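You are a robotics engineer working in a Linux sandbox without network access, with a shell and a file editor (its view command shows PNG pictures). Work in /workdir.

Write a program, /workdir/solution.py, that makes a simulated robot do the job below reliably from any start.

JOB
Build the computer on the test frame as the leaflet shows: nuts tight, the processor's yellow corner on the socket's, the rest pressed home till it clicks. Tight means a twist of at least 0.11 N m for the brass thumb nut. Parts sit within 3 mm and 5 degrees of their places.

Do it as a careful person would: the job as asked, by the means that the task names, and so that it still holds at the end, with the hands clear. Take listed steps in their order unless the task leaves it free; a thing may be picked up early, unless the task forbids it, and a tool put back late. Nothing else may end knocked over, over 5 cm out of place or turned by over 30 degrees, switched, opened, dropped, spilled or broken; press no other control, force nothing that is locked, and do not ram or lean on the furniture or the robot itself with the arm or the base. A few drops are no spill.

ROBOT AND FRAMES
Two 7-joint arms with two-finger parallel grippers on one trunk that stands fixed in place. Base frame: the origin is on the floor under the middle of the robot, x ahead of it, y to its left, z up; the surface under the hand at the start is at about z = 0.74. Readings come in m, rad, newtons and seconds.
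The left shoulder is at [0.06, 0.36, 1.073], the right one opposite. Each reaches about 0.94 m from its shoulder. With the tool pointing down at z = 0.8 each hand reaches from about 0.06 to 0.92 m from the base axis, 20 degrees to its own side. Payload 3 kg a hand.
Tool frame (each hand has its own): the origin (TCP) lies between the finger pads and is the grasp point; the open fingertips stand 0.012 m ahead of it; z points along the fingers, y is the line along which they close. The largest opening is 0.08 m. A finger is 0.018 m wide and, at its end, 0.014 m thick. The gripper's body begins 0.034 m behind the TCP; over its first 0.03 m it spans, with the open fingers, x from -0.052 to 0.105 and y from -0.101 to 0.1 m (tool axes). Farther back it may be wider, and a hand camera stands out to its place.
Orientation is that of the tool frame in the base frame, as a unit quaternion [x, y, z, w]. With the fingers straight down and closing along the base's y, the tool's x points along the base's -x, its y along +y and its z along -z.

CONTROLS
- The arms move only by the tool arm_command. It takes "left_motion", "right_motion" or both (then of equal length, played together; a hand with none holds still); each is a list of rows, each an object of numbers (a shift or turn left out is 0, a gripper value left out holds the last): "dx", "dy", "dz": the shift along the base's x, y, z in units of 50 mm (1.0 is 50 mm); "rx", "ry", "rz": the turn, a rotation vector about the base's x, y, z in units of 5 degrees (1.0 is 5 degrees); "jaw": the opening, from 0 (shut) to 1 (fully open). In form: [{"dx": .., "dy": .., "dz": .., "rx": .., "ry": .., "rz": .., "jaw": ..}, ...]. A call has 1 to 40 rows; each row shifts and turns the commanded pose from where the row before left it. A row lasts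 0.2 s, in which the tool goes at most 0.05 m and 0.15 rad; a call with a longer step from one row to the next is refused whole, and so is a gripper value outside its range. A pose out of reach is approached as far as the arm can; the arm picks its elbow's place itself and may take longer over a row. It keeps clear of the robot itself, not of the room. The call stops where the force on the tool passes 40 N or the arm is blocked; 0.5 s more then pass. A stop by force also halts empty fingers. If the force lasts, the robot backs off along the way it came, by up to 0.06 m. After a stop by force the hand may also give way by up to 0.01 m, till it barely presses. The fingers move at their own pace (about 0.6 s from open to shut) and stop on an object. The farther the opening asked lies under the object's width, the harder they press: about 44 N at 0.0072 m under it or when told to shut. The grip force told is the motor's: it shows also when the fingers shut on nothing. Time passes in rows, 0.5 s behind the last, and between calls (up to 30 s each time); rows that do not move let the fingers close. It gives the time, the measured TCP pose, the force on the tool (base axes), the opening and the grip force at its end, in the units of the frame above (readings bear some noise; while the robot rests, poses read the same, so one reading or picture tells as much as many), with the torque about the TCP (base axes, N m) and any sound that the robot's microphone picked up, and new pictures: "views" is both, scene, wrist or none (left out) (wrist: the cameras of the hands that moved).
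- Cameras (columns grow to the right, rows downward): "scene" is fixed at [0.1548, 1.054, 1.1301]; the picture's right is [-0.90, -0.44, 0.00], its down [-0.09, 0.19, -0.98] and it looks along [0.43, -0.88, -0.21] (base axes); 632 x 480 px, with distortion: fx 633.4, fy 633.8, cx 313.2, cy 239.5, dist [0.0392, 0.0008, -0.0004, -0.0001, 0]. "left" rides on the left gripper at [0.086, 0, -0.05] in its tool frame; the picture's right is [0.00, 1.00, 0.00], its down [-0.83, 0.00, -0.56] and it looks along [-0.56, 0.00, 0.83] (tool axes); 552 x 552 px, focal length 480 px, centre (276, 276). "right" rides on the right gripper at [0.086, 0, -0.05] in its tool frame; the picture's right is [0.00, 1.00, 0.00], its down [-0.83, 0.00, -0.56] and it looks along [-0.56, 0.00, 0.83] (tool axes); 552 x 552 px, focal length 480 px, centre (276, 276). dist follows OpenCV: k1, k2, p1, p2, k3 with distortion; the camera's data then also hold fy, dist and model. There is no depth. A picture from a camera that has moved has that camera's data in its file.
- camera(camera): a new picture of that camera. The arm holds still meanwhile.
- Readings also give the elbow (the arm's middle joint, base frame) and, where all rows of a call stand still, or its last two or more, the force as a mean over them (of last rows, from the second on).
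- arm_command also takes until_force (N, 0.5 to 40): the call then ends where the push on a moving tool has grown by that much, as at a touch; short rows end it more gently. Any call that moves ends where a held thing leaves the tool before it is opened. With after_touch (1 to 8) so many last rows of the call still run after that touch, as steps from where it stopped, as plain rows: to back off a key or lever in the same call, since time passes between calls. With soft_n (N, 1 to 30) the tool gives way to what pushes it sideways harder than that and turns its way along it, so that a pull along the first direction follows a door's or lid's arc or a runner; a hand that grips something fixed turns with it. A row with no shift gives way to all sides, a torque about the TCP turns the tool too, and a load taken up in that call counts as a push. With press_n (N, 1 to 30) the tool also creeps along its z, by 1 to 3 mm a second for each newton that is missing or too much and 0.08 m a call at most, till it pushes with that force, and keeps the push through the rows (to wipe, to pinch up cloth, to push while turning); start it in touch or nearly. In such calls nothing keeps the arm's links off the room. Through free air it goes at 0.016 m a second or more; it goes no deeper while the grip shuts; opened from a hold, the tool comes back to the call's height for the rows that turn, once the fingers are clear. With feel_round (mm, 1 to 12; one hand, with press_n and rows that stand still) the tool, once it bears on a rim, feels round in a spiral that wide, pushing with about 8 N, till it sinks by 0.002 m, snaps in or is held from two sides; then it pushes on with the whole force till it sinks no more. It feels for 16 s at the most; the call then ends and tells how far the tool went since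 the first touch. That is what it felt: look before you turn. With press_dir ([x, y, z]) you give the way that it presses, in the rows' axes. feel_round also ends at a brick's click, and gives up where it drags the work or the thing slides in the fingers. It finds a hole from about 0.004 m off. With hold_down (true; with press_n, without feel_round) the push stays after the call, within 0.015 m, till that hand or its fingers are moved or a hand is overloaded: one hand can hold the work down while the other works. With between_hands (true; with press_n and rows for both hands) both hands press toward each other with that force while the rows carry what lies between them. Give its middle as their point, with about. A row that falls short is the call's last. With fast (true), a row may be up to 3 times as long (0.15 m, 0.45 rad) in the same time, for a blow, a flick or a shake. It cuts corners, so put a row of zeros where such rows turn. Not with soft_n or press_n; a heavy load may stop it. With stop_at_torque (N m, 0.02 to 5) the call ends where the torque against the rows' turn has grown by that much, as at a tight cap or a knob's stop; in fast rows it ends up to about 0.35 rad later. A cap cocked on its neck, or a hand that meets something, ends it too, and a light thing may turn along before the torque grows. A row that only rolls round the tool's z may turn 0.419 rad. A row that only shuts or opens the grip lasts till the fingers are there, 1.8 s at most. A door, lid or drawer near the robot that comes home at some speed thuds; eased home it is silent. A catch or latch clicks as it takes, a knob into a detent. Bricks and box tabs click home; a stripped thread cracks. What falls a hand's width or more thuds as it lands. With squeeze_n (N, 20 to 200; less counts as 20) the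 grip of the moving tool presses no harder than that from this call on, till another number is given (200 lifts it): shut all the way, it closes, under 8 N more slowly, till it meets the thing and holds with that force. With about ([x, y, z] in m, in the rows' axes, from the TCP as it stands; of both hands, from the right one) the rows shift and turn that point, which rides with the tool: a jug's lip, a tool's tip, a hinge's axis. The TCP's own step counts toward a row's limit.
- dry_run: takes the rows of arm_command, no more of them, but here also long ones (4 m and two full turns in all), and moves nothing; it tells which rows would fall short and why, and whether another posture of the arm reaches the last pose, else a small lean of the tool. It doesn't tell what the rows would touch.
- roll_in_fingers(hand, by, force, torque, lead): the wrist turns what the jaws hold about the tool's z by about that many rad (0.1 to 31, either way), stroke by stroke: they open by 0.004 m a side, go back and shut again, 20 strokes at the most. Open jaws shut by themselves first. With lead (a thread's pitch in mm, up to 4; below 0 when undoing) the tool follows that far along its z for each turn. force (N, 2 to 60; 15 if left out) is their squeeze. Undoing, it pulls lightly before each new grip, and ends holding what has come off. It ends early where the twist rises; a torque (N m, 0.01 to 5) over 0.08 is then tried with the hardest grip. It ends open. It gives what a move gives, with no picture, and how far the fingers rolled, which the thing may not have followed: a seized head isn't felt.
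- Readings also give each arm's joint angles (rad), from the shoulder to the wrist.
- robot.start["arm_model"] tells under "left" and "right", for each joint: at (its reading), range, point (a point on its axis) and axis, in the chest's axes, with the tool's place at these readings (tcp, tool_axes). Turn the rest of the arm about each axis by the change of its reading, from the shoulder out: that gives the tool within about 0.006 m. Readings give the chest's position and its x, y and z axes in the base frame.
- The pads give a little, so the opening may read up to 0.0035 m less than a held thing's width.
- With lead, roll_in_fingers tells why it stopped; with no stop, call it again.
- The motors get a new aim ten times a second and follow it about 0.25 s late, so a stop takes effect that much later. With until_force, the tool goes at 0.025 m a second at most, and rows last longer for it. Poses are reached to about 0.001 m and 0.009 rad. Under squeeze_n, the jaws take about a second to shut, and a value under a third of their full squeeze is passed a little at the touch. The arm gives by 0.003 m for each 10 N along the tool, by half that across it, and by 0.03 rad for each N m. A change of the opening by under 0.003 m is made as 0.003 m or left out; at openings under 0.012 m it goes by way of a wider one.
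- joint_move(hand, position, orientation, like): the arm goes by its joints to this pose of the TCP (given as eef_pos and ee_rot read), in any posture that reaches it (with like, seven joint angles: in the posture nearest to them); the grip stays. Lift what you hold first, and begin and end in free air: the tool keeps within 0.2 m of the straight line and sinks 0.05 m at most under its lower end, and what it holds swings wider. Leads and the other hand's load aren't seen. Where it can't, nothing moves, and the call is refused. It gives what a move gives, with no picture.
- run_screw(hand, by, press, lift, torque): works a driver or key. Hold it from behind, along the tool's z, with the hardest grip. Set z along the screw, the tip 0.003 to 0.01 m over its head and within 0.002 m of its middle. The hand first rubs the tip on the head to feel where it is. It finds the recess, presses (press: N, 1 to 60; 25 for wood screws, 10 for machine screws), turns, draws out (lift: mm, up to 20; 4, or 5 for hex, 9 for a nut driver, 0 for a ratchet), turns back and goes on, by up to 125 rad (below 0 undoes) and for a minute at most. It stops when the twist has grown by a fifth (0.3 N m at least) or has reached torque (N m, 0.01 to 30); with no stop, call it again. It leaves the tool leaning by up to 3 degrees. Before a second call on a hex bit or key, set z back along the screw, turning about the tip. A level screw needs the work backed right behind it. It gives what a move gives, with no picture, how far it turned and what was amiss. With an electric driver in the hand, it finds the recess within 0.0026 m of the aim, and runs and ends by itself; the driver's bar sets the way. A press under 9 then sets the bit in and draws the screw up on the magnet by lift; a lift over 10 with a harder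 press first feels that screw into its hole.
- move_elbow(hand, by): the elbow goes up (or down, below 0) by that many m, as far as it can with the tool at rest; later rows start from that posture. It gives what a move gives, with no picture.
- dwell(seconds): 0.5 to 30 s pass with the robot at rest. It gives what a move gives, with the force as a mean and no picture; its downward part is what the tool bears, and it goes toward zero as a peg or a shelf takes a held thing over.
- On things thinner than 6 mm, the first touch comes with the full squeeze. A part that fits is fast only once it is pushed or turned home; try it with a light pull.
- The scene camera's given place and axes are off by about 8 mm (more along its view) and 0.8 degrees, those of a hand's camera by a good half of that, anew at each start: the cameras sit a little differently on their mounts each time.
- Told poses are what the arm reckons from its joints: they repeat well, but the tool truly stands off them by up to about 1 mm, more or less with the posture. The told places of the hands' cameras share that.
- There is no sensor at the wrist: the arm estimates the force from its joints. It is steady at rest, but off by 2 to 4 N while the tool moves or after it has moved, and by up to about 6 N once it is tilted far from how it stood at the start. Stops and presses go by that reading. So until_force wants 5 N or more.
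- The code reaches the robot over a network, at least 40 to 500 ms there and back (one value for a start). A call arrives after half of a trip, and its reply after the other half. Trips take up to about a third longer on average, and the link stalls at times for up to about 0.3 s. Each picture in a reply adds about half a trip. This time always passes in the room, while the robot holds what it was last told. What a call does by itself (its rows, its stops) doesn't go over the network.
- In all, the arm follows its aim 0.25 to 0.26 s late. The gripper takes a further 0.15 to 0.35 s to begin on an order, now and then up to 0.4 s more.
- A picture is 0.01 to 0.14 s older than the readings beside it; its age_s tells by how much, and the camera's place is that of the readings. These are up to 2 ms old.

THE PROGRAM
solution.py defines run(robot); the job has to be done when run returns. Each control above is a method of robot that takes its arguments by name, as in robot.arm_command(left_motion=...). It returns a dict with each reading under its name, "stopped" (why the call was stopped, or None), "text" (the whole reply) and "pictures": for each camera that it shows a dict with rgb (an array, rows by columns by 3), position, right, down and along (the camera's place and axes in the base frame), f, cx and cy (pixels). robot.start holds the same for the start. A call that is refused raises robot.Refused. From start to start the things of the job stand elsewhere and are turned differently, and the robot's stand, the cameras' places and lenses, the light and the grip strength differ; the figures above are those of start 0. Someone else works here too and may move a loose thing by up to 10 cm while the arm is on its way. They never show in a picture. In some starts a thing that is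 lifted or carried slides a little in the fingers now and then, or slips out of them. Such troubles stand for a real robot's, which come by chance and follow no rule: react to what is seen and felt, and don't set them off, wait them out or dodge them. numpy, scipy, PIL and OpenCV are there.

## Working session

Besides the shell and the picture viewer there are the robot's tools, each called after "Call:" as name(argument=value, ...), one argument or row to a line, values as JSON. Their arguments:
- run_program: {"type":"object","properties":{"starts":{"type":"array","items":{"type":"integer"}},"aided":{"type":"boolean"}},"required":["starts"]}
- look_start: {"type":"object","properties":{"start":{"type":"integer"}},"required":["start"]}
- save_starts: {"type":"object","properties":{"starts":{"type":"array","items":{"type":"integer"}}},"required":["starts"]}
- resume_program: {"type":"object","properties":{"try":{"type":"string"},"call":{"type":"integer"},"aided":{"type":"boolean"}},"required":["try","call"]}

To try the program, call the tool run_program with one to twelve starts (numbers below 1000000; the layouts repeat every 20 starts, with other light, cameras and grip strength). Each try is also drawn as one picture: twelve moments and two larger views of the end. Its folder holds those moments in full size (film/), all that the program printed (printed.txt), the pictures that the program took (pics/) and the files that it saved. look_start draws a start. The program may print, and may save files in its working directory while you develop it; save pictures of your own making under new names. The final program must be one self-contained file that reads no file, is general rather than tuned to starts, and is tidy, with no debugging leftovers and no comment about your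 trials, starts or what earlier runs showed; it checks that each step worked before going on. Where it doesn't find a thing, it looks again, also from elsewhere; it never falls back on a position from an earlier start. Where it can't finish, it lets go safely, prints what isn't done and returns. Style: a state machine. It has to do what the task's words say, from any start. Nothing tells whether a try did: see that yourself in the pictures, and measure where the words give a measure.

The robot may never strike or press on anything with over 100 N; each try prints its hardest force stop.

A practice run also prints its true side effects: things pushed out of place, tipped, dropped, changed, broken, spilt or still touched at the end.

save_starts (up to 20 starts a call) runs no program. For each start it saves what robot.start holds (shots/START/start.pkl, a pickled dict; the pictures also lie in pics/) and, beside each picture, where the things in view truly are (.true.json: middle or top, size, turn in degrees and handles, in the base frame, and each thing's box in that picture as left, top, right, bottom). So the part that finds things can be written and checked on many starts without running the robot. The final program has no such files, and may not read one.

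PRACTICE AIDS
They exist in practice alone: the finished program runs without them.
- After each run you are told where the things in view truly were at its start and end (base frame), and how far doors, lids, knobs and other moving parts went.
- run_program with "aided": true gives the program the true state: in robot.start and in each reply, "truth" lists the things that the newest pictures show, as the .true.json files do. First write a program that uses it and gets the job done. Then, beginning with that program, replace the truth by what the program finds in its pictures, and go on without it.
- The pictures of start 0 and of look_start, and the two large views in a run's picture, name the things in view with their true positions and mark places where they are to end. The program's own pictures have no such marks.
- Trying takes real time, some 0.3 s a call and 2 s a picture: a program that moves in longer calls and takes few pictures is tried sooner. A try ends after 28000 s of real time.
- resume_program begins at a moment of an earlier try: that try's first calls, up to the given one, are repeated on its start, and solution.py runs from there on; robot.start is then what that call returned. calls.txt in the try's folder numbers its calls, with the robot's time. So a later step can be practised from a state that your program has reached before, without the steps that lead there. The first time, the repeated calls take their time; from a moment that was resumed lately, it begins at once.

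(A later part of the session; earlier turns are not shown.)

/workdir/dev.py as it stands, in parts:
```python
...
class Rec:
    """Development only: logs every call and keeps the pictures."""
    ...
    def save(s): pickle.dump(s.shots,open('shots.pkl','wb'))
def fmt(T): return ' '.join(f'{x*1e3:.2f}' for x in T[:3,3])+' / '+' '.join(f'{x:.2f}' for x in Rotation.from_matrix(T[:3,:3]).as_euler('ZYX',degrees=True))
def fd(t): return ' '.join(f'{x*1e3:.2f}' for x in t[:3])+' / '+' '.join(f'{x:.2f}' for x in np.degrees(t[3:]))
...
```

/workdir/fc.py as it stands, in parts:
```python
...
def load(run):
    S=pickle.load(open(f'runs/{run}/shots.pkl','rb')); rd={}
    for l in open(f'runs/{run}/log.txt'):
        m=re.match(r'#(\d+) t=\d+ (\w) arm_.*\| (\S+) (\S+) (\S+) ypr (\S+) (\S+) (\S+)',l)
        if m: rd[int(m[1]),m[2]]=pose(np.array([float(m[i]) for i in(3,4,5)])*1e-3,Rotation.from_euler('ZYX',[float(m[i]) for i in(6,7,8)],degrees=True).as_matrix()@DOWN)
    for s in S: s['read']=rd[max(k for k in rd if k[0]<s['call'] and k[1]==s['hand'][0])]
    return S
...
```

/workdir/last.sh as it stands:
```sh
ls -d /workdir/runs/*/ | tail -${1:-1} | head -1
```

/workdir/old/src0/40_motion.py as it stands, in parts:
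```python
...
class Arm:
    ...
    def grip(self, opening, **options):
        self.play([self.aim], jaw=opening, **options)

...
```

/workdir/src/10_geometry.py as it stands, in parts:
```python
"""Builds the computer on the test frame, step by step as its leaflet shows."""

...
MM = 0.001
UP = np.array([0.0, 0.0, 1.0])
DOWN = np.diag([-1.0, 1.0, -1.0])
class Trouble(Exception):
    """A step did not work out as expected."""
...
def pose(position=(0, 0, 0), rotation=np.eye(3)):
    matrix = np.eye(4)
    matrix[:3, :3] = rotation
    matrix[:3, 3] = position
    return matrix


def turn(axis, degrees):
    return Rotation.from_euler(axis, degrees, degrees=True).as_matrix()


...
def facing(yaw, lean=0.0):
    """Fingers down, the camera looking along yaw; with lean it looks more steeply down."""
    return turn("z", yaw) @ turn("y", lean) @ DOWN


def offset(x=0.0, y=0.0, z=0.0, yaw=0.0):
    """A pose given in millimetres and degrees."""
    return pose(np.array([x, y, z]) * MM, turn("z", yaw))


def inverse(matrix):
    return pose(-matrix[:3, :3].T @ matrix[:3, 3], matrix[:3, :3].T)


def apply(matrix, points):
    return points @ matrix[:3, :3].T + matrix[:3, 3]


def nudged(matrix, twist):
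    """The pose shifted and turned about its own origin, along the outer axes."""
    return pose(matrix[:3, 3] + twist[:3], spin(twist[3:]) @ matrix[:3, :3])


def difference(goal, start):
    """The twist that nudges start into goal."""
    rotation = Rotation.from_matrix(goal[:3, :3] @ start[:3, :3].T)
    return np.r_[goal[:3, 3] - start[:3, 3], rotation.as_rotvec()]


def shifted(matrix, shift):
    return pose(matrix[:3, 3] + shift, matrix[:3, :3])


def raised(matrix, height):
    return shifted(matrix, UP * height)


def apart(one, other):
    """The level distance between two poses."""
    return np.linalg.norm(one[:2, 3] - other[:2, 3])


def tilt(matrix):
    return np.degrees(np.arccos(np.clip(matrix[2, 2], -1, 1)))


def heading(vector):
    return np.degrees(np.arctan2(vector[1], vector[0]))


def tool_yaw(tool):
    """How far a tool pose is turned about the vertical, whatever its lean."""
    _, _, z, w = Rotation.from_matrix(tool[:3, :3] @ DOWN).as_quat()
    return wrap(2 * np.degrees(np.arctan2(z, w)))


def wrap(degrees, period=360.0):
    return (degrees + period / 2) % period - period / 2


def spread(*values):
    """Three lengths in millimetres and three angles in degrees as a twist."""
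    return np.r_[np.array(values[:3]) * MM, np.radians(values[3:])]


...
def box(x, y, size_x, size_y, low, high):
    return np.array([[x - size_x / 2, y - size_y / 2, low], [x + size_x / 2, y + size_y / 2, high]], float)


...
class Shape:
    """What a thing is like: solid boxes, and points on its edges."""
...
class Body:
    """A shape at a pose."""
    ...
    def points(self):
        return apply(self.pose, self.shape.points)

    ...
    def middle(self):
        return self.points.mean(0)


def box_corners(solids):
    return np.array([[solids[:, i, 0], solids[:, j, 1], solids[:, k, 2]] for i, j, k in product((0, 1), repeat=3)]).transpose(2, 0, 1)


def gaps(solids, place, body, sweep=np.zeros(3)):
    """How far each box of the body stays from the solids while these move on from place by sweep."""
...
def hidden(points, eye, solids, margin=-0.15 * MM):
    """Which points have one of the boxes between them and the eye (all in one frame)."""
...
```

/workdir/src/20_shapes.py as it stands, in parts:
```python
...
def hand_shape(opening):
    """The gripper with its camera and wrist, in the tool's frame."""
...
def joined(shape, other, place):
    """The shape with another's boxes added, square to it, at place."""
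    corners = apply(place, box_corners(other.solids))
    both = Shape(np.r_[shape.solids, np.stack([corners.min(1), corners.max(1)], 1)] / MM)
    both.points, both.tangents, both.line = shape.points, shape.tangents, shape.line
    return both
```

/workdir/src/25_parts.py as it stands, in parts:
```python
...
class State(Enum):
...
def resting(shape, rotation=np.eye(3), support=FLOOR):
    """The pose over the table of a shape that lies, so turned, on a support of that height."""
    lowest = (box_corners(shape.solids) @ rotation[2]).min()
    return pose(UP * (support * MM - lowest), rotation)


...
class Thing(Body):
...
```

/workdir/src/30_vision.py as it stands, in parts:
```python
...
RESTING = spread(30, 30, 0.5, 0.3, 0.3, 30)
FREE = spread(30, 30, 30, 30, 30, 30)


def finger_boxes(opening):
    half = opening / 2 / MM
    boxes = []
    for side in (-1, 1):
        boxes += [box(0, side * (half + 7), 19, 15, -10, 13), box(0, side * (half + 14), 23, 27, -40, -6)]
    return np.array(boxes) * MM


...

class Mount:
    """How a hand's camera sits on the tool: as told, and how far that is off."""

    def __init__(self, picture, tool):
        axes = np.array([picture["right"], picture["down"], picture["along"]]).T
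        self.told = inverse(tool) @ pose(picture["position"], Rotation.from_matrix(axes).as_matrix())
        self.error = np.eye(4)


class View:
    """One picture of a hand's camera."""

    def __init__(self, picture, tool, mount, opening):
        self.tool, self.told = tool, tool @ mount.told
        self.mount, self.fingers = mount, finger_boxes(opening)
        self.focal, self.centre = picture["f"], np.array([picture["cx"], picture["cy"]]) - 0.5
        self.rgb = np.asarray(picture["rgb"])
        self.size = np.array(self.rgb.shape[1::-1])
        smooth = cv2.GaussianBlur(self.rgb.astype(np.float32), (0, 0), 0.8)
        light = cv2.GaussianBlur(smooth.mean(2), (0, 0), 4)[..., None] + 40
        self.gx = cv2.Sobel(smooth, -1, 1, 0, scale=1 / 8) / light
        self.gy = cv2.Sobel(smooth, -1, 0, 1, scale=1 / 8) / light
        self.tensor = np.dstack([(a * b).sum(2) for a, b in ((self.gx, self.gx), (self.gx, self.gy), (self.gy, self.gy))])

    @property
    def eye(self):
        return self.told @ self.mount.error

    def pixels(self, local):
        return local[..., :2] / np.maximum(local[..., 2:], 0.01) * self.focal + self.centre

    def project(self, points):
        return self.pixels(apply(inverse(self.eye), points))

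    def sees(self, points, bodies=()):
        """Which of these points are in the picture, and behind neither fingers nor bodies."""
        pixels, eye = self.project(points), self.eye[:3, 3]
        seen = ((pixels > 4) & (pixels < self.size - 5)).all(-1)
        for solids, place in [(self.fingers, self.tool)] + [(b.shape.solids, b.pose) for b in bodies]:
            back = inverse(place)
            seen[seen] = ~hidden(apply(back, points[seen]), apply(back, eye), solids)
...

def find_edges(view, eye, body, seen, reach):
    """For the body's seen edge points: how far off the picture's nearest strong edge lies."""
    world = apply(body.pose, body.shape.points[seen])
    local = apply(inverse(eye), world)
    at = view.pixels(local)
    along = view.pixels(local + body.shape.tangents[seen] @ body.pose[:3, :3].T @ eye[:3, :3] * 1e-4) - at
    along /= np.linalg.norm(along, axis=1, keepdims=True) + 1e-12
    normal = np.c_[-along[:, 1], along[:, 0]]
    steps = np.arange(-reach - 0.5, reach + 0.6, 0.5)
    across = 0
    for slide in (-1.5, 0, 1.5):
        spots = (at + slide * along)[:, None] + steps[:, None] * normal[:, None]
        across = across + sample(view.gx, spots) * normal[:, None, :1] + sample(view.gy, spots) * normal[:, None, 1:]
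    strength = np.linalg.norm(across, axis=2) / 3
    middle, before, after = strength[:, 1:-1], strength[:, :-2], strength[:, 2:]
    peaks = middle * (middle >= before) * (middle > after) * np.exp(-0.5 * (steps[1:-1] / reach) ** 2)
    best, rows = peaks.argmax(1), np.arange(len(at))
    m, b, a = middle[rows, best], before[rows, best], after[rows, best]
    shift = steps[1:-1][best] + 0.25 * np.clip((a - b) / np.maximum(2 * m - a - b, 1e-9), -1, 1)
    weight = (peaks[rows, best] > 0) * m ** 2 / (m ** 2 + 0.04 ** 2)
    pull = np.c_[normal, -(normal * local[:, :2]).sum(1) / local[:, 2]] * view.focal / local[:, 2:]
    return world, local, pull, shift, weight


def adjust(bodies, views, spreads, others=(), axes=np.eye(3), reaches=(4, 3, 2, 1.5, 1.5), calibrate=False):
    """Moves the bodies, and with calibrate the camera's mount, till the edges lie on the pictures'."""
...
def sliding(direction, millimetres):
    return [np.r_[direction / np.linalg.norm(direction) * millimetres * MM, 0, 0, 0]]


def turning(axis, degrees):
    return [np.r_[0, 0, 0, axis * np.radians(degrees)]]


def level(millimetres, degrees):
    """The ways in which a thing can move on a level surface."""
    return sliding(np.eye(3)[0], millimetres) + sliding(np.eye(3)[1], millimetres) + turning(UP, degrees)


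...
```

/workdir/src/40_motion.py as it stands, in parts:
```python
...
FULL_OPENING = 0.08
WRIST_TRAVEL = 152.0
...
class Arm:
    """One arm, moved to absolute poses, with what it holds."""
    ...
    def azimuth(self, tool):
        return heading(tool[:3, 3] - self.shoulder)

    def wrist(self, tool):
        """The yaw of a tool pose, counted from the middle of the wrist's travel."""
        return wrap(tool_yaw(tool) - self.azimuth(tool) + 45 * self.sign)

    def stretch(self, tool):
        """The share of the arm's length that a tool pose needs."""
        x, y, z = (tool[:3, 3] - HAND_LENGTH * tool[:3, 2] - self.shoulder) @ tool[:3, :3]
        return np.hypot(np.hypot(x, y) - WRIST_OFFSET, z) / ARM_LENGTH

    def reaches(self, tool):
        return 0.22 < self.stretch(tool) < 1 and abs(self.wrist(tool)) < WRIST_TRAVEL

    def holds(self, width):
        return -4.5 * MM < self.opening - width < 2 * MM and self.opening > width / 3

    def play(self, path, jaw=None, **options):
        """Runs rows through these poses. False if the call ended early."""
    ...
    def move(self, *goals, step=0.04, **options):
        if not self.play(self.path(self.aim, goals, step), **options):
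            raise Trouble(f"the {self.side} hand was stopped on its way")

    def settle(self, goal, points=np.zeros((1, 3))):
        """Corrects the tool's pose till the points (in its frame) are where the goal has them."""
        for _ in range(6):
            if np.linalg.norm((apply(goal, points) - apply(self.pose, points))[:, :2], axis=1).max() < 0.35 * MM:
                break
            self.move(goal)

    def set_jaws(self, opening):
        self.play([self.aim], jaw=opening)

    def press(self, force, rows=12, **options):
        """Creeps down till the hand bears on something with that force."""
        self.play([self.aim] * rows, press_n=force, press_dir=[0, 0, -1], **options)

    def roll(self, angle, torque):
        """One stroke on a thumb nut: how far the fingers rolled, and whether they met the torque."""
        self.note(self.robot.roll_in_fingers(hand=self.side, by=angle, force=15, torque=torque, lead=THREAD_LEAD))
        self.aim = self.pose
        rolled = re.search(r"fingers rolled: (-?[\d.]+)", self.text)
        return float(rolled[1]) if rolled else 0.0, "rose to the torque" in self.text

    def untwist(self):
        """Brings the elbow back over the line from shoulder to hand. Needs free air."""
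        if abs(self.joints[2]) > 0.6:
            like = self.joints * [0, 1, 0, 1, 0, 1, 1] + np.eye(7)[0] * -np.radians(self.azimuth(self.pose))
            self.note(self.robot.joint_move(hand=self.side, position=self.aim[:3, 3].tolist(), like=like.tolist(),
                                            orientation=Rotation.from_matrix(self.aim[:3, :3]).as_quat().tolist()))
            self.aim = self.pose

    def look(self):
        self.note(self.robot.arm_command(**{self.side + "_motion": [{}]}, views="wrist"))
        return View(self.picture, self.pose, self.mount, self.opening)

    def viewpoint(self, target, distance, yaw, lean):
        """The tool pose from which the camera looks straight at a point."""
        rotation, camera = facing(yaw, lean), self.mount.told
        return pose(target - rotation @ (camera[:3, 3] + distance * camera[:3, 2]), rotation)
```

```bash
cd /workdir; python3 - <<'E'
p='src/30_vision.py'; s=open(p).read()
a=s.index('class Mount:'); b=s.index('def find_edges')
s=s[:a]+'''class Mount:
    """A hand's camera: its lens, how it is told to sit on the tool, and how far that is off."""

    def __init__(self, picture, tool):
        axes = np.array([picture["right"], picture["down"], picture["along"]]).T
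        self.told = inverse(tool) @ pose(picture["position"], Rotation.from_matrix(axes).as_matrix())
        self.error = np.eye(4)
        self.focal, self.centre = picture["f"], np.array([picture["cx"], picture["cy"]]) - 0.5
        self.size = np.array(np.shape(picture["rgb"])[1::-1])


class Sight:
    """What a hand's camera can see from a tool pose."""

    def __init__(self, tool, mount, opening):
        self.tool, self.told = tool, tool @ mount.told
        self.mount, self.fingers = mount, finger_boxes(opening)

    @property
    def eye(self):
        return self.told @ self.mount.error

    def pixels(self, local):
        return local[..., :2] / np.maximum(local[..., 2:], 0.01) * self.mount.focal + self.mount.centre

    def project(self, points):
        return self.pixels(apply(inverse(self.eye), points))

    def sees(self, points, bodies=()):
        """Which of these points are in the picture, and behind neither fingers nor bodies."""
        pixels, eye = self.project(points), self.eye[:3, 3]
        seen = ((pixels > 4) & (pixels < self.mount.size - 5)).all(-1)
        for solids, place in [(self.fingers, self.tool)] + [(b.shape.solids, b.pose) for b in bodies]:
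            back = inverse(place)
            seen[seen] = ~hidden(apply(back, points[seen]), apply(back, eye), solids)
        return seen


class View(Sight):
    """One picture of a hand's camera, with its gradients."""

    def __init__(self, picture, tool, mount, opening):
        super().__init__(tool, mount, opening)
        self.rgb = np.asarray(picture["rgb"])
        smooth = cv2.GaussianBlur(self.rgb.astype(np.float32), (0, 0), 0.8)
        light = cv2.GaussianBlur(smooth.mean(2), (0, 0), 4)[..., None] + 40
        self.gx = cv2.Sobel(smooth, -1, 1, 0, scale=1 / 8) / light
        self.gy = cv2.Sobel(smooth, -1, 0, 1, scale=1 / 8) / light
        self.tensor = np.dstack([(a * b).sum(2) for a, b in ((self.gx, self.gx), (self.gx, self.gy), (self.gy, self.gy))])


'''+s[b:]
s=s.replace("* view.focal / local","* view.mount.focal / local")
s=s.replace("FREE = spread(30, 30, 30, 30, 30, 30)\n","""UNTILTED = spread(30, 30, 30, 0.2, 0.2, 30)
FREE = spread(30, 30, 30, 30, 30, 30)
CLAMPED = spread(10, 0.3, 10, 0.3, 10, 0.5)
RECOGNISED = 0.3
""")
open(p,'w').write(s)
p='src/40_motion.py'; s=open(p).read()
a=s.index('    def viewpoint')
s=s[:a]+'''    def viewpoint(self, target, distance, rotation, above=0.0):
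        """The tool pose from which a point shows in the picture's middle, or so many degrees above it."""
        ray = self.mount.told[:3, :3] @ turn("x", above)[:, 2]
        return pose(target - rotation @ (self.mount.told[:3, 3] + distance * ray), rotation)
'''
open(p,'w').write(s)
p='src/10_geometry.py'; s=open(p).read()
s=s.replace('''        return self.points.mean(0)
''','''        return self.points.mean(0)

    @property
    def radius(self):
        return np.sqrt(self.shape.points.var(0).sum())
''')
open(p,'w').write(s)
E
cat > src/50_bench.py <<'E'


# ---------------------------------------------------------------- the bench

TABLE_HEIGHT = 0.74
TABLE = Shape([box(500, 0, 3000, 3000, -50, 0)])
UNEXPLORED = Shape([box(500, 0, 3000, 3000, -50, 290)])
TRAVEL_GAP = 12 * MM

Option = namedtuple("Option", "cost arm hold opening place")
NO_OPTION = Option(np.inf, None, None, None, None)


def cheapest(options):
    return min(options, key=lambda option: option.cost, default=NO_OPTION)


def way_out(tool):
    """The steepest direction in which open fingers slide off what they hold."""
    way = UP - tool[2, 1] * tool[:3, 1]
    return way / np.linalg.norm(way)


def crowding(room):
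    """Near zero with room all round, more for each thing that is close, endless at a touch."""
    return (np.exp(-room / (2 * MM)) + 0.05 * np.exp(-room / (10 * MM))).sum() if room.min() > 0 else np.inf


class Bench:
    """What is known to be on the table, and how the hands get about among it."""

    def __init__(self, robot):
        self.arms = [Arm(robot, side) for side in ("left", "right")]
        self.table, self.ground = TABLE_HEIGHT, UNEXPLORED
        self.things = []
        self.chance, self.whim = np.random.default_rng(0), 0.0

    def other(self, arm):
        return self.arms[arm is self.arms[0]]

    def all(self, kind):
        return [thing for thing in self.things if thing.kind is kind]

    def around(self, arm, *without):
        """Everything but this arm's hand and the things named."""
        other = self.other(arm)
        bodies = [Body(self.ground, pose(UP * self.table)), Body(hand_shape(other.opening), other.pose)]
        return bodies + [thing for thing in self.things if thing not in without]

    def room(self, arm, tool, opening=None, without=()):
        """The least gap round the hand and its load at a tool pose."""
        moving = [(hand_shape(max(arm.opening, opening or 0)).solids, tool)]
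        if arm.load:
            moving.append((arm.load.shape.solids, tool @ arm.grip))
        return min(gaps(*solids, body).min() for body in self.around(arm, arm.load, *without) for solids in moving)

    # ------------------------------------------------------------ choosing holds

    def option(self, arm, hold, place, part, bodies=None):
        """The best opening for the fingers round the part if it stands at place, and how awkward that is."""
        tool = place @ hold.pose
        if tool[2, 2] > -0.7 or not arm.reaches(tool):
            return NO_OPTION
        if bodies is None:
            bodies = self.around(arm, part)[:1] + self.around(arm, part)[2:]
        bodies = [body for body in bodies if gaps(hand_shape(FULL_OPENING).solids, tool, body, UP * 0.06).min() < 0.04]
        cost = hold.cost + 0.1 * (arm.wrist(tool) / WRIST_TRAVEL) ** 4 + 0.3 * arm.stretch(tool) ** 12
        cost += self.whim * self.chance.random()
        options = []
        for margin in np.array([6, 4, 2.5, 1.6]) * MM:
            opening = min(hold.width + 2 * margin, FULL_OPENING)
            room = [gaps(hand_shape(opening).solids, tool, body, way_out(tool) * 0.06) for body in bodies]
            options.append(Option(cost + crowding(np.concatenate(room + [[margin, margin]])), arm, hold, opening, place))
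        return cheapest(options)

    def seating(self, arm, hold, part, seat):
        """The best of the part's like turns on its seat, sooner the one that it has."""
        options = []
        for k in range(part.kind.turns):
            option = self.option(arm, hold, seat @ offset(yaw=360 * k / part.kind.turns), part)
            if option.cost < np.inf:
                options.append(option._replace(cost=option.cost + abs(difference(option.place, part.pose)[5]) / 15))
        return cheapest(options)

    def meeting(self, giver, hold, part, seat):
        """Where the part, held from its side, can be shown upright to the other hand, and that hand's best hold."""
        taker, options = self.other(giver), []
        if abs(hold.pose[2, 2]) > 0.4:
            return NO_OPTION
        rotation = turn("z", -90 * giver.sign - heading(hold.pose[:3, 2]))
        for shift in product((-0.04, -0.1), (0.0, 0.08, 0.16, -0.08), (0.2, 0.25)):
            place = pose(seat[:3, 3] * [1, 1, 0] + UP * self.table + shift, rotation)
            hand = Body(hand_shape(hold.width), place @ hold.pose)
            bodies = self.around(giver, part)[2:]
            if giver.stretch(hand.pose) < 0.95 and all(gaps(hand.shape.solids, hand.pose, b).min() > 0.025 for b in bodies):
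                options += [self.option(taker, second, place, part, bodies + [hand]) for second in part.kind.holds]
            if cheapest(options).cost < 1:
                break
        for option in sorted(options, key=lambda option: option.cost)[:8]:
            if option.cost < np.inf and self.seating(taker, option.hold, part, seat).cost < np.inf:
                return option
        return NO_OPTION

    def plan(self, part, seat):
        """How best to pick the part up, and what is to be done with it then."""
        picks = [self.option(arm, hold, part.pose, part) for arm in self.arms for hold in part.kind.holds]
        picks = sorted((pick for pick in picks if pick.cost < np.inf), key=lambda pick: pick.cost)
        for sequel, state in ((self.seating, State.INSERT), (self.meeting, State.HAND_OVER)):
            best = NO_OPTION
            for pick in picks:
                if pick.cost < best.cost:
                    best = cheapest([best, pick._replace(cost=pick.cost + sequel(pick.arm, pick.hold, part, seat).cost)])
            if best.cost < np.inf:
                return best, state
        return cheapest(picks), State.SET_ASIDE

    def free_place(self, arm, part):
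        """A roomy place in a tray, in reach of both hands if may be, for the part to lie as it did."""
        options, other = [], self.other(arm)
        rest = resting(part.shape, part.pose[:3, :3])
        for tray in self.all(BOARD_TRAY) + self.all(PARTS_TRAY):
            for x, y in product(np.arange(-90, 91, 30), np.arange(-105, 106, 30)):
                place = shifted(rest, (tray.pose @ offset(x, y))[:3, 3])
                room = [gaps(part.shape.solids, raised(place, 2 * MM), body, UP * 0.1) for body in self.around(arm, part)[2:]]
                cost = crowding(np.concatenate(room) / 5) + max(arm.stretch(place @ arm.hold.pose), other.stretch(place @ arm.hold.pose)) ** 8
                if cost < np.inf:
                    option = self.option(arm, arm.hold, place, part)
                    options.append(option._replace(cost=option.cost + cost))
        return cheapest(options)

    # ------------------------------------------------------------ getting about

    def travel(self, arm, goal, opening=None):
        """Takes the hand, with what it holds, up, across and down to the goal, as low as is safe."""
        start = arm.aim
        for height, detour in product(max(start[2, 3], goal[2, 3]) + np.arange(0, 0.36, 0.02), (0.0, 0.12)):
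            up, over = raised(start, height - start[2, 3]), raised(goal, height - goal[2, 3])
            across = [shifted(up, [-detour, 0, 0]), shifted(over, [-detour, 0, 0])] * (detour > 0) + [over]
            if all(arm.stretch(p) < 1 and self.room(arm, p, opening) > TRAVEL_GAP for p in [up] + arm.path(up, across)):
                if opening is not None and height > start[2, 3]:
                    arm.move(up)
                    up = arm.aim
                return arm.move(up, *across, goal, jaw=opening)
        raise Trouble(f"there is no free way for the {arm.side} hand")

    def hover(self, arm, tool, opening=None):
        """Travels to the tool pose, or as near above it as there is room."""
        for height in np.arange(0, 0.2, 0.005):
            if self.room(arm, raised(tool, height), opening) > TRAVEL_GAP:
                return self.travel(arm, raised(tool, height), opening)
        raise Trouble(f"there is no room for the {arm.side} hand")

    def vantage(self, arm, target, distance, yaw=0.0, lean=34.0):
        """The free pose in reach, most like the one asked for, from which the camera looks at the target."""
        turns = product((0, 30, -30, 60, -60, 90, -90, 135, -135, 180), (0, -12, -24, -36, -48), (1, 0.85, 1.2))
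        for swing, tip, scale in sorted(turns, key=lambda t: abs(t[0]) / 60 - t[1] / 12 + 8 * abs(t[2] - 1)):
            tool = arm.viewpoint(target, distance * scale, facing(yaw + swing, lean + tip))
            if arm.reaches(tool) and arm.stretch(tool) < 0.97 and self.room(arm, tool, FULL_OPENING) > 2 * TRAVEL_GAP:
                return tool
        return None

    def park(self, arm, beside):
        """Takes the hand off to its own side of a place."""
        place = pose([min(beside[0], 0.5), beside[1] + 0.43 * arm.sign, self.table + 0.25], facing(0))
        if apart(arm.pose, place) > 0.02:
            self.hover(arm, place)
            arm.untwist()
E
cat > src/60_job.py <<'E'


# ---------------------------------------------------------------- the job

ATTEMPTS = 6
SURVEY_SPOTS = [(0.48, 0.25), (0.48, -0.05), (0.48, -0.38), (0.72, 0.0), (0.7, 0.3), (0.7, -0.35), (0.4, 0.55), (0.4, -0.62)]
CALIBRATION_VIEWS = [(0.0, 0, 30, 0.28), (0.06, 0, 0, 0.25), (-0.06, 0, 0, 0.25), (0.0, 60, 10, 0.22),
                     (0.0, 0, 0, 0.17), (0.0, -55, 10, 0.22), (0.0, -110, 15, 0.25)]
RUN_TORQUE, SNUG_TORQUE = 0.14, 0.2
PUSH_LIMIT = 34.0


class Job:
    """The state machine: each state is a method that returns the next state."""

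    def __init__(self, robot):
        self.robot, self.bench = robot, Bench(robot)
        self.todo = [(kind, seat) for kind in PARTS for seat in kind.seats]
        self.base = self.part = self.arm = self.origin = self.last_seen = None
        self.attempts, self.fast, self.trouble = 0, False, None

    def run(self):
        state = State.SURVEY
        while state is not State.END:
            try:
                state = getattr(self, state.name.lower())()
            except (Trouble, self.robot.Refused) as trouble:
                self.trouble = trouble
                self.attempts += 1
                state = State.RECOVER if self.attempts <= ATTEMPTS + 2 else State.END
        self.report()

    @property
    def seat(self):
        return self.base.pose @ self.todo[0][1]

    # ------------------------------------------------------------ looking

    def take_stock(self, view, arm, kinds):
        """Follows the known things in a picture, forgets those that are gone and adds missing ones of these kinds."""
        bench = self.bench
        for thing in list(bench.things):
            others = bench.around(arm, thing)
            if thing is not arm.load and view.sees(thing.points, others).mean() > 0.7:
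                if not follow(thing, view, others) and thing.kind not in FURNITURE and thing is not self.base:
                    bench.things.remove(thing)
        for kind in kinds:
            wanted = sum(kind is k for k, _ in self.todo) or kind in FURNITURE
            if len(bench.all(kind)) < wanted:
                found = detect(kind, view, bench.table, bench.around(arm))
                bench.things += found[:wanted - len(bench.all(kind))]

    def overlook(self, target, distance, kinds, lean=34.0, arm=None):
        """Takes stock of a spot with the hand that is nearer to it."""
        bench = self.bench
        for arm in [arm] if arm else sorted(bench.arms, key=lambda arm: np.linalg.norm(arm.shoulder - target)):
            self.make_way(arm, target)
            tool = bench.vantage(arm, target, distance, lean=lean)
            if tool is not None:
                bench.travel(arm, tool, None if arm.load else FULL_OPENING)
                if not arm.load:
                    arm.untwist()
                return self.take_stock(arm.look(), arm, kinds)

    def make_way(self, arm, target):
        """Parks the other hand if it is near the target."""
        other = self.bench.other(arm)
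        if (other.pose[1, 3] - target[1]) * other.sign < 0.4:
            self.bench.park(other, target)

    def calibrate(self, arm):
        """Learns how the hand's camera sits, and the table's height, from pictures of the mainboard."""
        bench = self.bench
        board = self.base if self.base.kind is not FRAME else bench.all(BOARD)[0]
        self.make_way(arm, board.middle)
        views = []
        for aside, yaw, lean, distance in CALIBRATION_VIEWS:
            tool = bench.vantage(arm, board.pose[:3, 3] + [0, aside, 0], distance, yaw * arm.sign, lean)
            if tool is not None:
                bench.travel(arm, tool, FULL_OPENING)
                views.append(arm.look())
        if not calibrate(board, views):
            raise Trouble("the mainboard is not where it was")
        arm.calibrated = True

    def examine(self, arm, thing, tool, opening):
        """Measures a thing from straight above it, then from where the hand comes down to the tool pose."""
        bench = self.bench
        bench.hover(arm, arm.viewpoint(thing.middle, 0.11 + 1.2 * thing.radius, tool[:3, :3], 18), opening)
        views, others = [arm.look()], bench.around(arm, thing)
        ray = thing.middle - views[0].eye[:3, 3]
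        search(thing, views, level(7, 6) + sliding(ray, 4), spread(30, 30, 3, 0.2, 0.2, 30), others)
        if thing.support < RECOGNISED / 2:
            raise Trouble(f"the {thing.kind.name} is not where it was")
        bench.hover(arm, shifted(tool, way_out(tool) * 0.045), opening)
        views.append(arm.look())
        search(thing, views, sliding(ray, 12), UNTILTED, others)
        tilted = Body(thing.shape, thing.pose)
        adjust([tilted], views, [FREE], others, reaches=(6, 5, 4, 3, 2, 1.5, 1.5))
        if tilted.support > thing.support + 0.05:
            thing.pose, thing.support = tilted.pose, tilted.support
        if thing.support < RECOGNISED:
            raise Trouble(f"the {thing.kind.name} is not where it was")
        return views

    def watch_load(self, arm, view):
        """Notes it if the held part has slid in the fingers."""
        part, axes = arm.load, view.tool[:3, :3]
        if not arm.holds(arm.hold.width):
            raise Trouble(f"the {part.kind.name} has slipped out")
        seen = Body(part.shape, view.tool @ arm.grip_seen)
        before = seen.points
        for millimetres, degrees in ((2, 2), (10, 15)):
            ranges = sliding(axes[:, 0], millimetres) + sliding(axes[:, 2], millimetres) + turning(axes[:, 1], degrees)
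            if search(seen, [view], ranges, CLAMPED, axes=axes) > 0.7 * arm.grip_support:
                break
        if seen.support < RECOGNISED:
            raise Trouble(f"the {part.kind.name} lies askew in the fingers")
        if np.linalg.norm(seen.points - before, axis=1).max() > 0.8 * MM:
            now = inverse(view.tool) @ seen.pose
            arm.grip, arm.grip_seen = now @ inverse(arm.grip_seen) @ arm.grip, now
            part.pose = view.tool @ arm.grip

    def sight_base(self, arm, tool):
        """Measures the frame or board from the pose near the tool's where the load hides least of it."""
        bench, places = self.bench, []
        for shift in product((-0.05, 0, 0.05, 0.1), (-0.15, -0.1, -0.05, 0, 0.05, 0.1, 0.15), (0.07, 0.11, 0.15, 0.2)):
            place = shifted(tool, turn("z", tool_yaw(tool)) @ shift)
            seen = Sight(place, arm.mount, arm.opening).sees(self.base.points[::5], [Body(arm.load.shape, place @ arm.grip)])
            places.append((2 * shift[2] + 0.5 * np.hypot(*shift[:2]) - seen.mean(), len(places), place))
        free = (place for _, _, place in sorted(places) if arm.reaches(place) and bench.room(arm, place) > TRAVEL_GAP)
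        bench.hover(arm, next(free, raised(tool, 0.1)))
        view = arm.look()
        self.watch_load(arm, view)
        if search(self.base, [view], level(8, 2.5), spread(30, 30, 1, 0.1, 0.1, 30), bench.around(arm, self.base)) < RECOGNISED:
            raise Trouble("the test frame is not where it was")
        return view

    # ------------------------------------------------------------ handling

    def grasp(self, option):
        """Closes the fingers on the part and works out how it sits in them."""
        arm, hold, part = option.arm, option.hold, self.part
        self.examine(arm, part, part.pose @ hold.pose, option.opening)
        tool = part.pose @ hold.pose
        arm.move(shifted(tool, way_out(tool) * 0.035))
        arm.settle(shifted(tool, way_out(tool) * 0.035))
        arm.move(tool, step=0.005, until_force=7)
        arm.settle(tool)
        arm.set_jaws(0)
        view = arm.look()
        if not arm.holds(hold.width):
            raise Trouble(f"the fingers did not get the {part.kind.name}")
        felt = difference(inverse(view.tool) @ part.pose @ hold.pose, np.eye(4)) * [1, 0, 1, 0, 1, 0]
        seen = Body(part.shape, view.tool @ nudged(np.eye(4), felt) @ inverse(hold.pose))
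        adjust([seen], [view], [CLAMPED], axes=view.tool[:3, :3])
        arm.grip_seen, arm.grip_support = inverse(view.tool) @ seen.pose, seen.support
        felt += difference(arm.grip_seen @ hold.pose, np.eye(4)) * [0, 1, 0, 1, 0, 1]
        arm.load, arm.hold, arm.grip = part, hold, nudged(np.eye(4), felt) @ inverse(hold.pose)
        self.arm = arm

    def release(self, arm, opening, way=None):
        """Opens the fingers and draws them off."""
        arm.load = None
        arm.set_jaws(opening)
        way = way_out(arm.pose) if way is None else way
        arm.move(shifted(arm.aim, way * 0.035), step=0.01)

    def free_arc(self, arm, place, opening):
        """The highest yaw and the width of the widest arc, up to half a turn, through which the hand can roll."""
        yaws = arm.azimuth(place) - 45 * arm.sign + np.arange(-WRIST_TRAVEL + 7, WRIST_TRAVEL, 5)
        bodies = self.bench.around(arm, self.part)
        runs, run = [], 0
        for yaw in yaws:
            tool = pose(place[:3, 3], facing(yaw))
            room = [gaps(hand_shape(opening).solids, tool, b).min() - 7 * MM * (b in self.bench.all(LEAFLET)) for b in bodies]
            run = run + 1 if min(room) > 0.5 * MM else 0
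            runs.append((min(run - 1, 34) * 5, -abs(arm.wrist(tool) - 85), yaw))
        width, _, yaw = max(runs)
        if width < 20:
            raise Trouble("there is no room to turn the nut")
        return yaw, width

    # ------------------------------------------------------------ states

    def survey(self):
        """Finds the frame, trays and leaflet from high up, then the parts in the trays."""
        bench = self.bench
        for spot in SURVEY_SPOTS:
            if not all(bench.all(kind) for kind in FURNITURE):
                self.overlook(np.r_[spot, bench.table], 0.5, FURNITURE, lean=20)
        if not bench.all(FRAME):
            raise Trouble("the test frame is not to be found")
        self.base = bench.all(FRAME)[0]
        self.base.pose = self.base.pose @ offset(yaw=-90 * round((heading(self.base.pose[:3, 0]) + 90) / 90))
        for tray, kinds in ((BOARD_TRAY, PARTS[:2]), (PARTS_TRAY, PARTS[2:])):
            for thing in bench.all(tray):
                self.overlook(thing.pose[:3, 3], 0.4, kinds)
        bench.ground = TABLE
        return State.CHOOSE

    def choose(self):
        """Ticks off the step that is done and takes up the next."""
        bench = self.bench
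        if self.part:
            kind, seat = self.todo.pop(0)
            bench.things.remove(self.part)
            if kind is BOARD:
                shape, self.base.pose = joined(BOARD.shape, FRAME.shape, inverse(seat)), self.part.pose
            else:
                shape = joined(self.base.shape, kind.shape, seat)
            self.base.shape, self.base.kind = shape, replace(BOARD, name="computer", shape=shape, support=0, seats=())
        self.part, self.last_seen, self.attempts, bench.whim = None, None, 0, 0.0
        return State.FIND if self.todo else State.FINISH

    def find(self):
        """Looks for the step's part: where it was, round there, then all over the table."""
        bench, kind = self.bench, self.todo[0][0]
        spots = [thing.middle for thing in sorted(bench.all(kind), key=lambda thing: apart(thing.pose, self.seat))]
        if self.last_seen is not None:
            spots += [self.last_seen + [*shift, 0] for shift in ((0, 0), (0, 0.12), (0, -0.12))]
        spots += [thing.pose[:3, 3] for thing in bench.all(BOARD_TRAY) + bench.all(PARTS_TRAY) + [self.base]]
        for spot in spots + SURVEY_SPOTS:
            target = np.r_[spot[:2], bench.table]
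            self.overlook(target, 0.32, [kind])
            near = [thing for thing in bench.all(kind) if apart(thing.pose, pose(target)) < 0.17]
            if near:
                self.part = min(near, key=lambda thing: apart(thing.pose, pose(target)))
                self.last_seen, self.fast = self.part.middle, False
                return State.PICK
        raise Trouble(f"the {kind.name} is not to be found")

    def pick(self):
        bench, part = self.bench, self.part
        option, sequel = bench.plan(part, self.seat)
        if option.cost == np.inf:
            raise Trouble(f"no hand can get at the {part.kind.name}")
        for arm in bench.arms if sequel is State.HAND_OVER else [option.arm]:
            if not arm.calibrated:
                self.calibrate(arm)
                return State.FIND
        self.make_way(option.arm, self.seat[:3, 3])
        self.make_way(option.arm, part.middle)
        self.grasp(option)
        self.origin = part.pose
        option.arm.move(raised(option.arm.aim, 0.02), step=0.005)
        return sequel

    def hand_over(self):
        """Shows a part that lay on its side upright to the other hand, which takes it from above."""
        bench, giver, part = self.bench, self.arm, self.part
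        option = bench.meeting(giver, giver.hold, part, self.seat)
        if option.cost == np.inf:
            return State.SET_ASIDE
        goal = option.place @ inverse(giver.grip)
        bench.park(option.arm, goal[:3, 3])
        bench.travel(giver, pose(goal[:3, 3], facing(tool_yaw(goal))))
        bench.travel(giver, goal)
        self.watch_load(giver, giver.look())
        self.grasp(option)
        self.release(giver, giver.hold.width + 10 * MM, -giver.pose[:3, 2])
        giver.move(shifted(giver.aim, -0.2 * giver.pose[:3, 2]))
        bench.park(giver, self.seat[:3, 3])
        self.origin = None
        return State.INSERT

    def set_aside(self):
        """Lays the held part down: in its holder if it needs one, else where there is room."""
        bench, arm, part = self.bench, self.arm, self.part
        if part.kind in (MEMORY, CARD) and self.origin is not None:
            option = bench.option(arm, arm.hold, self.origin, part)
        else:
            option = bench.free_place(arm, part)
        if option.cost == np.inf:
            raise Trouble(f"there is no place to lay the {part.kind.name} down")
        goal = raised(option.place @ inverse(arm.grip), 0.015)
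        self.make_way(arm, goal[:3, 3])
        bench.travel(arm, goal)
        arm.settle(goal)
        arm.press(5)
        self.release(arm, option.opening)
        self.last_seen = part.middle
        self.attempts += 1
        return State.FIND if self.attempts <= ATTEMPTS else State.FINISH

    def insert(self):
        """Lowers the held part into its socket, feeling for it if need be, and lets go."""
        bench, arm, part = self.bench, self.arm, self.part
        kind = part.kind
        option = bench.seating(arm, arm.hold, part, self.seat)
        if option.cost == np.inf:
            return State.SET_ASIDE
        on_base = inverse(self.base.pose) @ option.place

        def goal(height):
            return raised(self.base.pose @ on_base @ inverse(arm.grip), height * MM)

        def height():
            return (part.pose[2, 3] - self.seat[2, 3]) / MM

        far = self.sight_base(arm, goal(0))
        bench.hover(arm, goal(kind.rim + 30))
        arm.move(goal(kind.rim + 12), step=0.005, until_force=7)
        near = arm.look()
        self.watch_load(arm, near)
        again = Body(self.base.shape, self.base.pose)
        if search(again, [near], level(2, 0.5), RESTING, bench.around(arm, self.base)) < RECOGNISED / 2:
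            raise Trouble("the test frame is not where it was")
        adjust([self.base], [far, near], [spread(30, 30, 1, 0.1, 0.1, 30)], bench.around(arm, self.base))
        arm.move(goal(kind.rim + 5))
        arm.settle(goal(kind.rim + 5), apply(arm.grip, part.shape.points[::5]))
        arm.clicked = False
        arm.press(5)
        if height() > max(kind.rim - 3, 1.6):
            arm.press(8, rows=3, feel_round=min(2 + self.attempts, 4))
        if height() > max(kind.rim - 1, 2):
            raise Trouble(f"the {kind.name} does not go in")
        self.fast = arm.clicked
        self.release(arm, option.opening)
        return State.INSPECT

    def inspect(self):
        """Checks by eye that the part is in its socket, and at the end that it is right down."""
        bench, arm, part = self.bench, self.arm, self.part
        kind = part.kind
        tool = pose(part.middle + UP * 0.015, facing(tool_yaw(arm.pose)))
        views = self.examine(arm, part, tool, FULL_OPENING)
        if kind is not BOARD:
            search(self.base, views, level(3, 1), spread(30, 30, 1, 0.1, 0.1, 30), bench.around(arm, self.base))
        error = inverse(self.seat) @ part.pose
        askew = 0 if kind is NUT else abs(wrap(heading(error[:3, 0]), 360 / kind.turns))
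        home = self.fast or kind.fixing is State.CHOOSE
        if np.linalg.norm(error[:2, 3]) > 2.5 * MM or askew > 4 or tilt(error) > (2.5 if home else 6):
            raise Trouble(f"the {kind.name} sits askew")
        if error[2, 3] > (1.4 if home else kind.rim + 1.5) * MM:
            raise Trouble(f"the {kind.name} sits too high")
        return State.CHOOSE if home else kind.fixing

    def screw(self):
        """Runs the nut down stroke by stroke till the torque rises, then snugs it."""
        arm, opening = self.arm, 25 * MM
        centre = raised(self.part.pose, 20.5 * MM)
        yaw, arc = self.free_arc(arm, raised(self.seat, 20.5 * MM), opening)
        self.bench.hover(arm, pose(centre[:3, 3] + UP * 0.03, facing(yaw)), opening)
        arm.settle(pose(centre[:3, 3] + UP * 0.03, facing(yaw)))
        arm.move(pose(centre[:3, 3], facing(yaw)), step=0.005, until_force=7)

        def stroke(angle, torque):
            height = max(centre[2, 3] - rolled / (2 * np.pi) * THREAD_LEAD * MM, self.seat[2, 3] + 20.5 * MM)
            arm.move(pose([*centre[:2, 3], height], facing(yaw)))
            return arm.roll(angle, torque)

        rolled = 0.0
        while not self.fast and rolled < 70:
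            angle, tight = stroke(np.radians(arc), RUN_TORQUE)
            rolled += max(angle, 0.5)
            if tight:
                stroke(min(np.radians(arc), 1.2), SNUG_TORQUE)
                self.fast = stroke(min(np.radians(arc), 0.6), RUN_TORQUE)[1]
        self.release(arm, opening)
        if not self.fast:
            raise Trouble("the thumb nut does not get tight")
        self.part.pose = self.seat
        return State.INSPECT

    def push(self):
        """Bears down on the part with shut fingertips, a little more each time, till it clicks."""
        bench, arm, part = self.bench, self.arm, self.part
        tips = raised(part.pose @ offset(*part.kind.top), 12 * MM)[:3, 3]
        tools = [pose(tips, facing(heading(self.base.pose[:3, 0]) + yaw)) for yaw in (0, 90, 180, 270)]

        def awkward(tool):
            room = [gaps(hand_shape(0).solids, raised(tool, -2 * MM), body, UP * 0.04) for body in bench.around(arm, part)]
            return crowding(np.concatenate(room)) + abs(arm.wrist(tool) - arm.wrist(arm.pose)) / 900

        tool = min(filter(arm.reaches, tools), key=awkward)
        bench.hover(arm, raised(tool, 0.025), 0.0)
        arm.set_jaws(0)
        arm.move(raised(tool, 3 * MM), step=0.01)
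        arm.settle(raised(tool, 3 * MM))
        for _ in range(30):
            if not arm.play([raised(arm.aim, -1.5 * MM)] * 2, views="none") or arm.clicked or arm.force[2] > PUSH_LIMIT:
                break
        part.pose = raised(part.pose, min(arm.pose[2, 3] - tips[2], 0))
        self.fast = arm.clicked
        arm.move(raised(arm.pose, 0.03))
        if not self.fast:
            raise Trouble(f"the {part.kind.name} does not click")
        return State.INSPECT

    def recover(self):
        return State.END

    def finish(self):
        """Takes both hands clear."""
        for arm in self.bench.arms:
            self.bench.park(arm, self.base.pose[:3, 3])
        return State.END

    def report(self):
        if self.todo:
            print(f"Not done: {', '.join(kind.name for kind, _ in self.todo)}. Last trouble: {self.trouble}.")
        else:
            print("The computer is built.")


def run(robot):
    Job(robot).run()
E
cat > src/35_detect.py <<'E'


def follow(thing, view, others):
    """Fits a thing near where it is believed to be, keeping its height. False if it does not show there."""
    fit = Body(thing.shape, thing.pose)
    if search(fit, [view], level(9, 4), spread(30, 30, 3, 0.2, 0.2, 30), others) < RECOGNISED:
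        return False
    ray = fit.middle - view.eye[:3, 3]
    thing.pose, thing.support = shifted(fit.pose, ray * (thing.pose[2, 3] - fit.pose[2, 3]) / ray[2]), fit.support
    return True
E
cat > live.py <<'E'
"""Development harness: the program of src/ with logging, and optionally the practice aid as its finder."""
import dev, traceback, time
from dev import *
G=dev.__dict__
NAMES={'test frame':'test frame','mainboard':'mainboard','thumb nut':'brass thumb nut','processor':'processor','chipset cooler':'copper chipset cooler','heat sink':'processor heat sink','fan':'processor fan','power module':'yellow power module','memory module':'red memory module','graphics card':'purple graphics card','mainboard tray':'black mainboard tray','component tray':'beige component tray','leaflet':'computer leaflet'}
R=[None]; J=[None]
def log(*a): R[0].log(*a)
def truth_poses(kind,truth):
    out=[]
    for t in truth or []:
        if t['name']!=NAMES[kind.name]: continue
        c=np.array(t['centre']); lo,hi=kind.shape.solids[:,0].min(0),kind.shape.solids[:,1].max(0); mid=(lo+hi)/2
        if kind is LEAFLET:
            Rm=turn('z',t['yaw']); out.append([pose(np.r_[c[:2],.74]+Rm@[0,-.0965,0]+Rm@turn('x',63.2)@[0,.1485,0],Rm@turn('x',63.2))]); continue
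        if t['tilt']<30: Rs=[turn('z',t['yaw'])]
        else: Rs=[turn('z',t['yaw']+k)@ON_SIDE for k in(0,90,180,270)]
        Ts=[pose(c-Rm@mid,Rm) for Rm in Rs]
        if kind in FURNITURE:
            for T in Ts: T[2,3]=.74
        out.append(Ts)
    return out
def aided_detect(kind,view,table,others):
    found=[]
    for Ts in truth_poses(kind,R[0].truth):
        fits=[Thing(kind,T) for T in Ts]
        if any(getattr(o,'kind',0) is kind and np.linalg.norm(o.middle-fits[0].middle)<.015 for o in others): continue
        if len(fits)>1 or kind not in FURNITURE:
            for f in fits: follow(f,view,others)
        found.append(max(fits,key=lambda f:f.support))
    return found
def nm(b): return getattr(getattr(b,'kind',None),'name','') or next((k.name for k in PARTS+FURNITURE if k.shape is b.shape),'base')
def harness(aided=False,before=None,verbose=1):
    if aided: G['detect']=aided_detect
    det=G['detect']
    def detect(kind,view,*a,**k):
        t=time.time(); f=det(kind,view,*a,**k); log('    detect',kind.name,[(fmt(b.pose),round(float(b.support),2)) for b in f],f'{time.time()-t:.1f}s'); return f
    G['detect']=detect
    srch=G['search']
    def search(body,views,*a,**k):
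        p=body.pose; t=time.time(); s=srch(body,views,*a,**k); who=sys._getframe(1).f_code.co_name
        if who not in('follow','calibrate','detect') or s<.35 and who=='follow': log(f'    {who} {nm(body)} {len(views)}v {s:.2f} @ {fmt(body.pose)} d {fd(difference(body.pose,p))} {time.time()-t:.1f}s')
        return s
    G['search']=search
    cal=G['calibrate']
    def calibrate(body,views,*a,**k):
        ok=cal(body,views,*a,**k); log('    calibrated',ok,len(views),round(body.support,2),fmt(body.pose),'mount',fd(difference(views[0].mount.error,np.eye(4)))); return ok
    G['calibrate']=calibrate
    def wrapm(cls,name,pre=None,post=None):
        fn=getattr(cls,name)
        def w(self,*a,**k):
            if pre: pre(self,*a,**k)
            try: out=fn(self,*a,**k)
            except Trouble as e:
                if name.upper() in State.__members__: log('!! TROUBLE',name,e)
                raise
            if post: post(self,out,*a,**k)
            return out
        setattr(cls,name,w)
    def pre(name):
        def f(j):
            R[0].tag=f"{name}:{j.todo[0][0].name if j.todo else ''}"; log('==',R[0].tag,f'try {j.attempts} real {time.time()-T0:.0f} call {R[0].n}')
            if name in('find','pick','insert','screw','push','hand_over','survey','inspect'): checkpoint(j,name)
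        return f
    def rel(j,out=None,*a):
        if j.part is not None: log('    on seat',j.part.kind.name,fmt(inverse(j.seat)@j.part.pose),round(float(j.part.support),2))
    for st in State:
        if st is not State.END: wrapm(Job,st.name.lower(),pre(st.name.lower()),rel if st is State.INSPECT else None)
    def opt(o): return f'{o.cost:.2f} {o.arm.side} hold {fmt(o.hold.pose@pose(rotation=DOWN))} open {o.opening*1e3:.1f} yaw {tool_yaw(o.place@o.hold.pose):.0f}' if o.cost<np.inf else 'none'
    wrapm(Bench,'plan',post=lambda b,out,*a:log('    plan',opt(out[0]),out[1].name))
    wrapm(Arm,'press',post=lambda a,out,*x,**k:rel(J[0]))
    wrapm(Arm,'settle',post=lambda a,out,goal,*x:log('    settled',fd(difference(goal,a.pose))))
    wrapm(Job,'grasp',post=lambda j,out,o:log('    grip',fd(difference(o.arm.grip@o.hold.pose,np.eye(4))),'seen',fd(difference(o.arm.grip_seen@o.hold.pose,np.eye(4))),round(float(o.arm.grip_support),2)))
    wrapm(Job,'free_arc',post=lambda j,out,*a:log('    arc',out))
    T0=time.time()
    def checkpoint(j,name):
        import io
        kinds={id(k):('K',i) for i,k in enumerate(PARTS+FURNITURE)}
        class P(pickle.Pickler):
            def persistent_id(s,o): return ('R',0) if o is R[0] else kinds.get(id(o))
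        f=open(f'ck{R[0].n+R[0].base:04d}.pkl','wb'); pics=[a.picture for a in j.bench.arms]
        for a in j.bench.arms: a.picture=None
        P(f).dump((j,name)); f.close()
        for a,p in zip(j.bench.arms,pics): a.picture=p
    def run(robot,resume=None):
        r=R[0]=Rec(robot); r.strict=False; r.base=0; r.truth=robot.start.get('truth')
        try:
            if resume:
                class U(pickle.Unpickler):
                    def persistent_load(s,p): return r if p[0]=='R' else (PARTS+FURNITURE)[p[1]]
                path=glob.glob(f'/workdir/runs/{resume[0]:03d}_*/ck{resume[1]:04d}.pkl')[0]; r.base=resume[1]
                j,name=U(open(path,'rb')).load(); J[0]=j
                if before: name=before(j) or name
                first=[State[name.upper()]]; survey=Job.survey
                Job.survey=lambda s:first.pop() if first else survey(s)
            else:
                j=J[0]=Job(r)
                if before: before(j)
            j.run()
        except SystemError as e: log('ABORT',e)
        except Exception: log(traceback.format_exc())
        finally: r.save(); log('END',f'real {time.time()-T0:.0f}')
    return run
E
cat > solution.py <<'E'
import sys; sys.path.insert(0,'/workdir')
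import live
run=live.harness(aided=True)
E
cat > lg.sh <<'E'
#!/bin/bash
# the log without the robot calls, save for remarkable ones
d=$1; [ -d "$d" ] || d=$(ls -d /workdir/runs/$(printf %03d $((10#${1:-0})))_* 2>/dev/null); [ -d "$d" ] || d=$(/workdir/last.sh)
grep -E '^[^#]|stopped|heard|reach|REFUSED|feel' $d/log.txt | sed -E 's/ T \[[^]]*\]//' | cut -c1-${2:-230}
E
python3 -c "import live"
```

```text
(no output)
```

Call:
run_program(
  starts=[10],
  aided=true,
)

```text
start 10: the program ran to its end; ended at 150 s after 92 calls; force stops 0; side effects: none; picture: runs/023_start10/film.png
truly, at the start (base frame, m): test frame middle [0.429, -0.025, 0.758], turned -86.0 degrees; mainboard middle [0.409, 0.281, 0.77], turned -81.0 degrees; processor middle [0.355, -0.324, 0.755], turned -88.0 degrees; brass thumb nut middle [0.523, 0.391, 0.752], turned -81.0 degrees; brass thumb nut middle [0.532, 0.337, 0.752], turned -81.0 degrees; brass thumb nut middle [0.541, 0.282, 0.752], turned -81.0 degrees; brass thumb nut middle [0.549, 0.228, 0.752], turned -81.0 degrees; processor heat sink middle [0.359, -0.399, 0.762], turned -88.0 degrees; processor fan middle [0.449, -0.397, 0.751], turned -88.0 degrees; copper chipset cooler middle [0.518, -0.224, 0.752], turned -88.0 degrees; yellow power module middle [0.419, -0.294, 0.75], turned 101.0 degrees; red memory module middle [0.388, -0.218, 0.761], turned -88.0 degrees; red memory module middle [0.389, -0.258, 0.761], turned -88.0 degrees; purple graphics card middle [0.55, -0.354, 0.78], turned -88.0 degrees; black mainboard tray middle [0.436, 0.306, 0.746], turned -81.0 degrees; computer leaflet middle [0.723, 0.019, 0.873], turned -86.0 degrees
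truly, at the end (base frame, m): test frame middle [0.429, -0.025, 0.758], turned -86.0 degrees; mainboard middle [0.428, -0.026, 0.781], turned -86.0 degrees; processor middle [0.355, -0.324, 0.755], turned -88.0 degrees; brass thumb nut middle [0.523, 0.391, 0.752], turned -81.0 degrees; brass thumb nut middle [0.541, 0.282, 0.752], turned -81.0 degrees; brass thumb nut middle [0.507, 0.262, 0.752], turned -100.0 degrees; processor heat sink middle [0.359, -0.399, 0.762], turned -88.0 degrees; processor fan middle [0.449, -0.397, 0.751], turned -88.0 degrees; copper chipset cooler middle [0.518, -0.224, 0.752], turned -88.0 degrees; yellow power module middle [0.419, -0.294, 0.75], turned 101.0 degrees; red memory module middle [0.388, -0.218, 0.761], turned -88.0 degrees; red memory module middle [0.389, -0.258, 0.761], turned -88.0 degrees; purple graphics card middle [0.55, -0.354, 0.78], turned -88.0 degrees; black mainboard tray middle [0.436, 0.306, 0.746], turned -81.0 degrees; computer leaflet middle [0.723, 0.019, 0.873], turned -86.0 degrees; beige component tray middle [0.446, -0.312, 0.749], turned -88.0 degrees
/workdir/src/35_detect.py:6: UserWarning: Gimbal lock detected. Setting third angle to zero since it is not possible to uniquely determine all angles.
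  if search(fit, [view], level(9, 4), spread(30, 30, 3, 0.2, 0.2, 30), others) < RECOGNISED:
/workdir/src/60_job.py:50: UserWarning: Gimbal lock detected. Setting third angle to zero since it is not possible to uniquely determine all angles.
  found = detect(kind, view, bench.table, bench.around(arm))
Not done: thumb nut, thumb nut, thumb nut, thumb nut, processor, chipset cooler, heat sink, fan, power module, memory module, memory module, graphics card. Last trouble: the fingers did not get the thumb nut.
```

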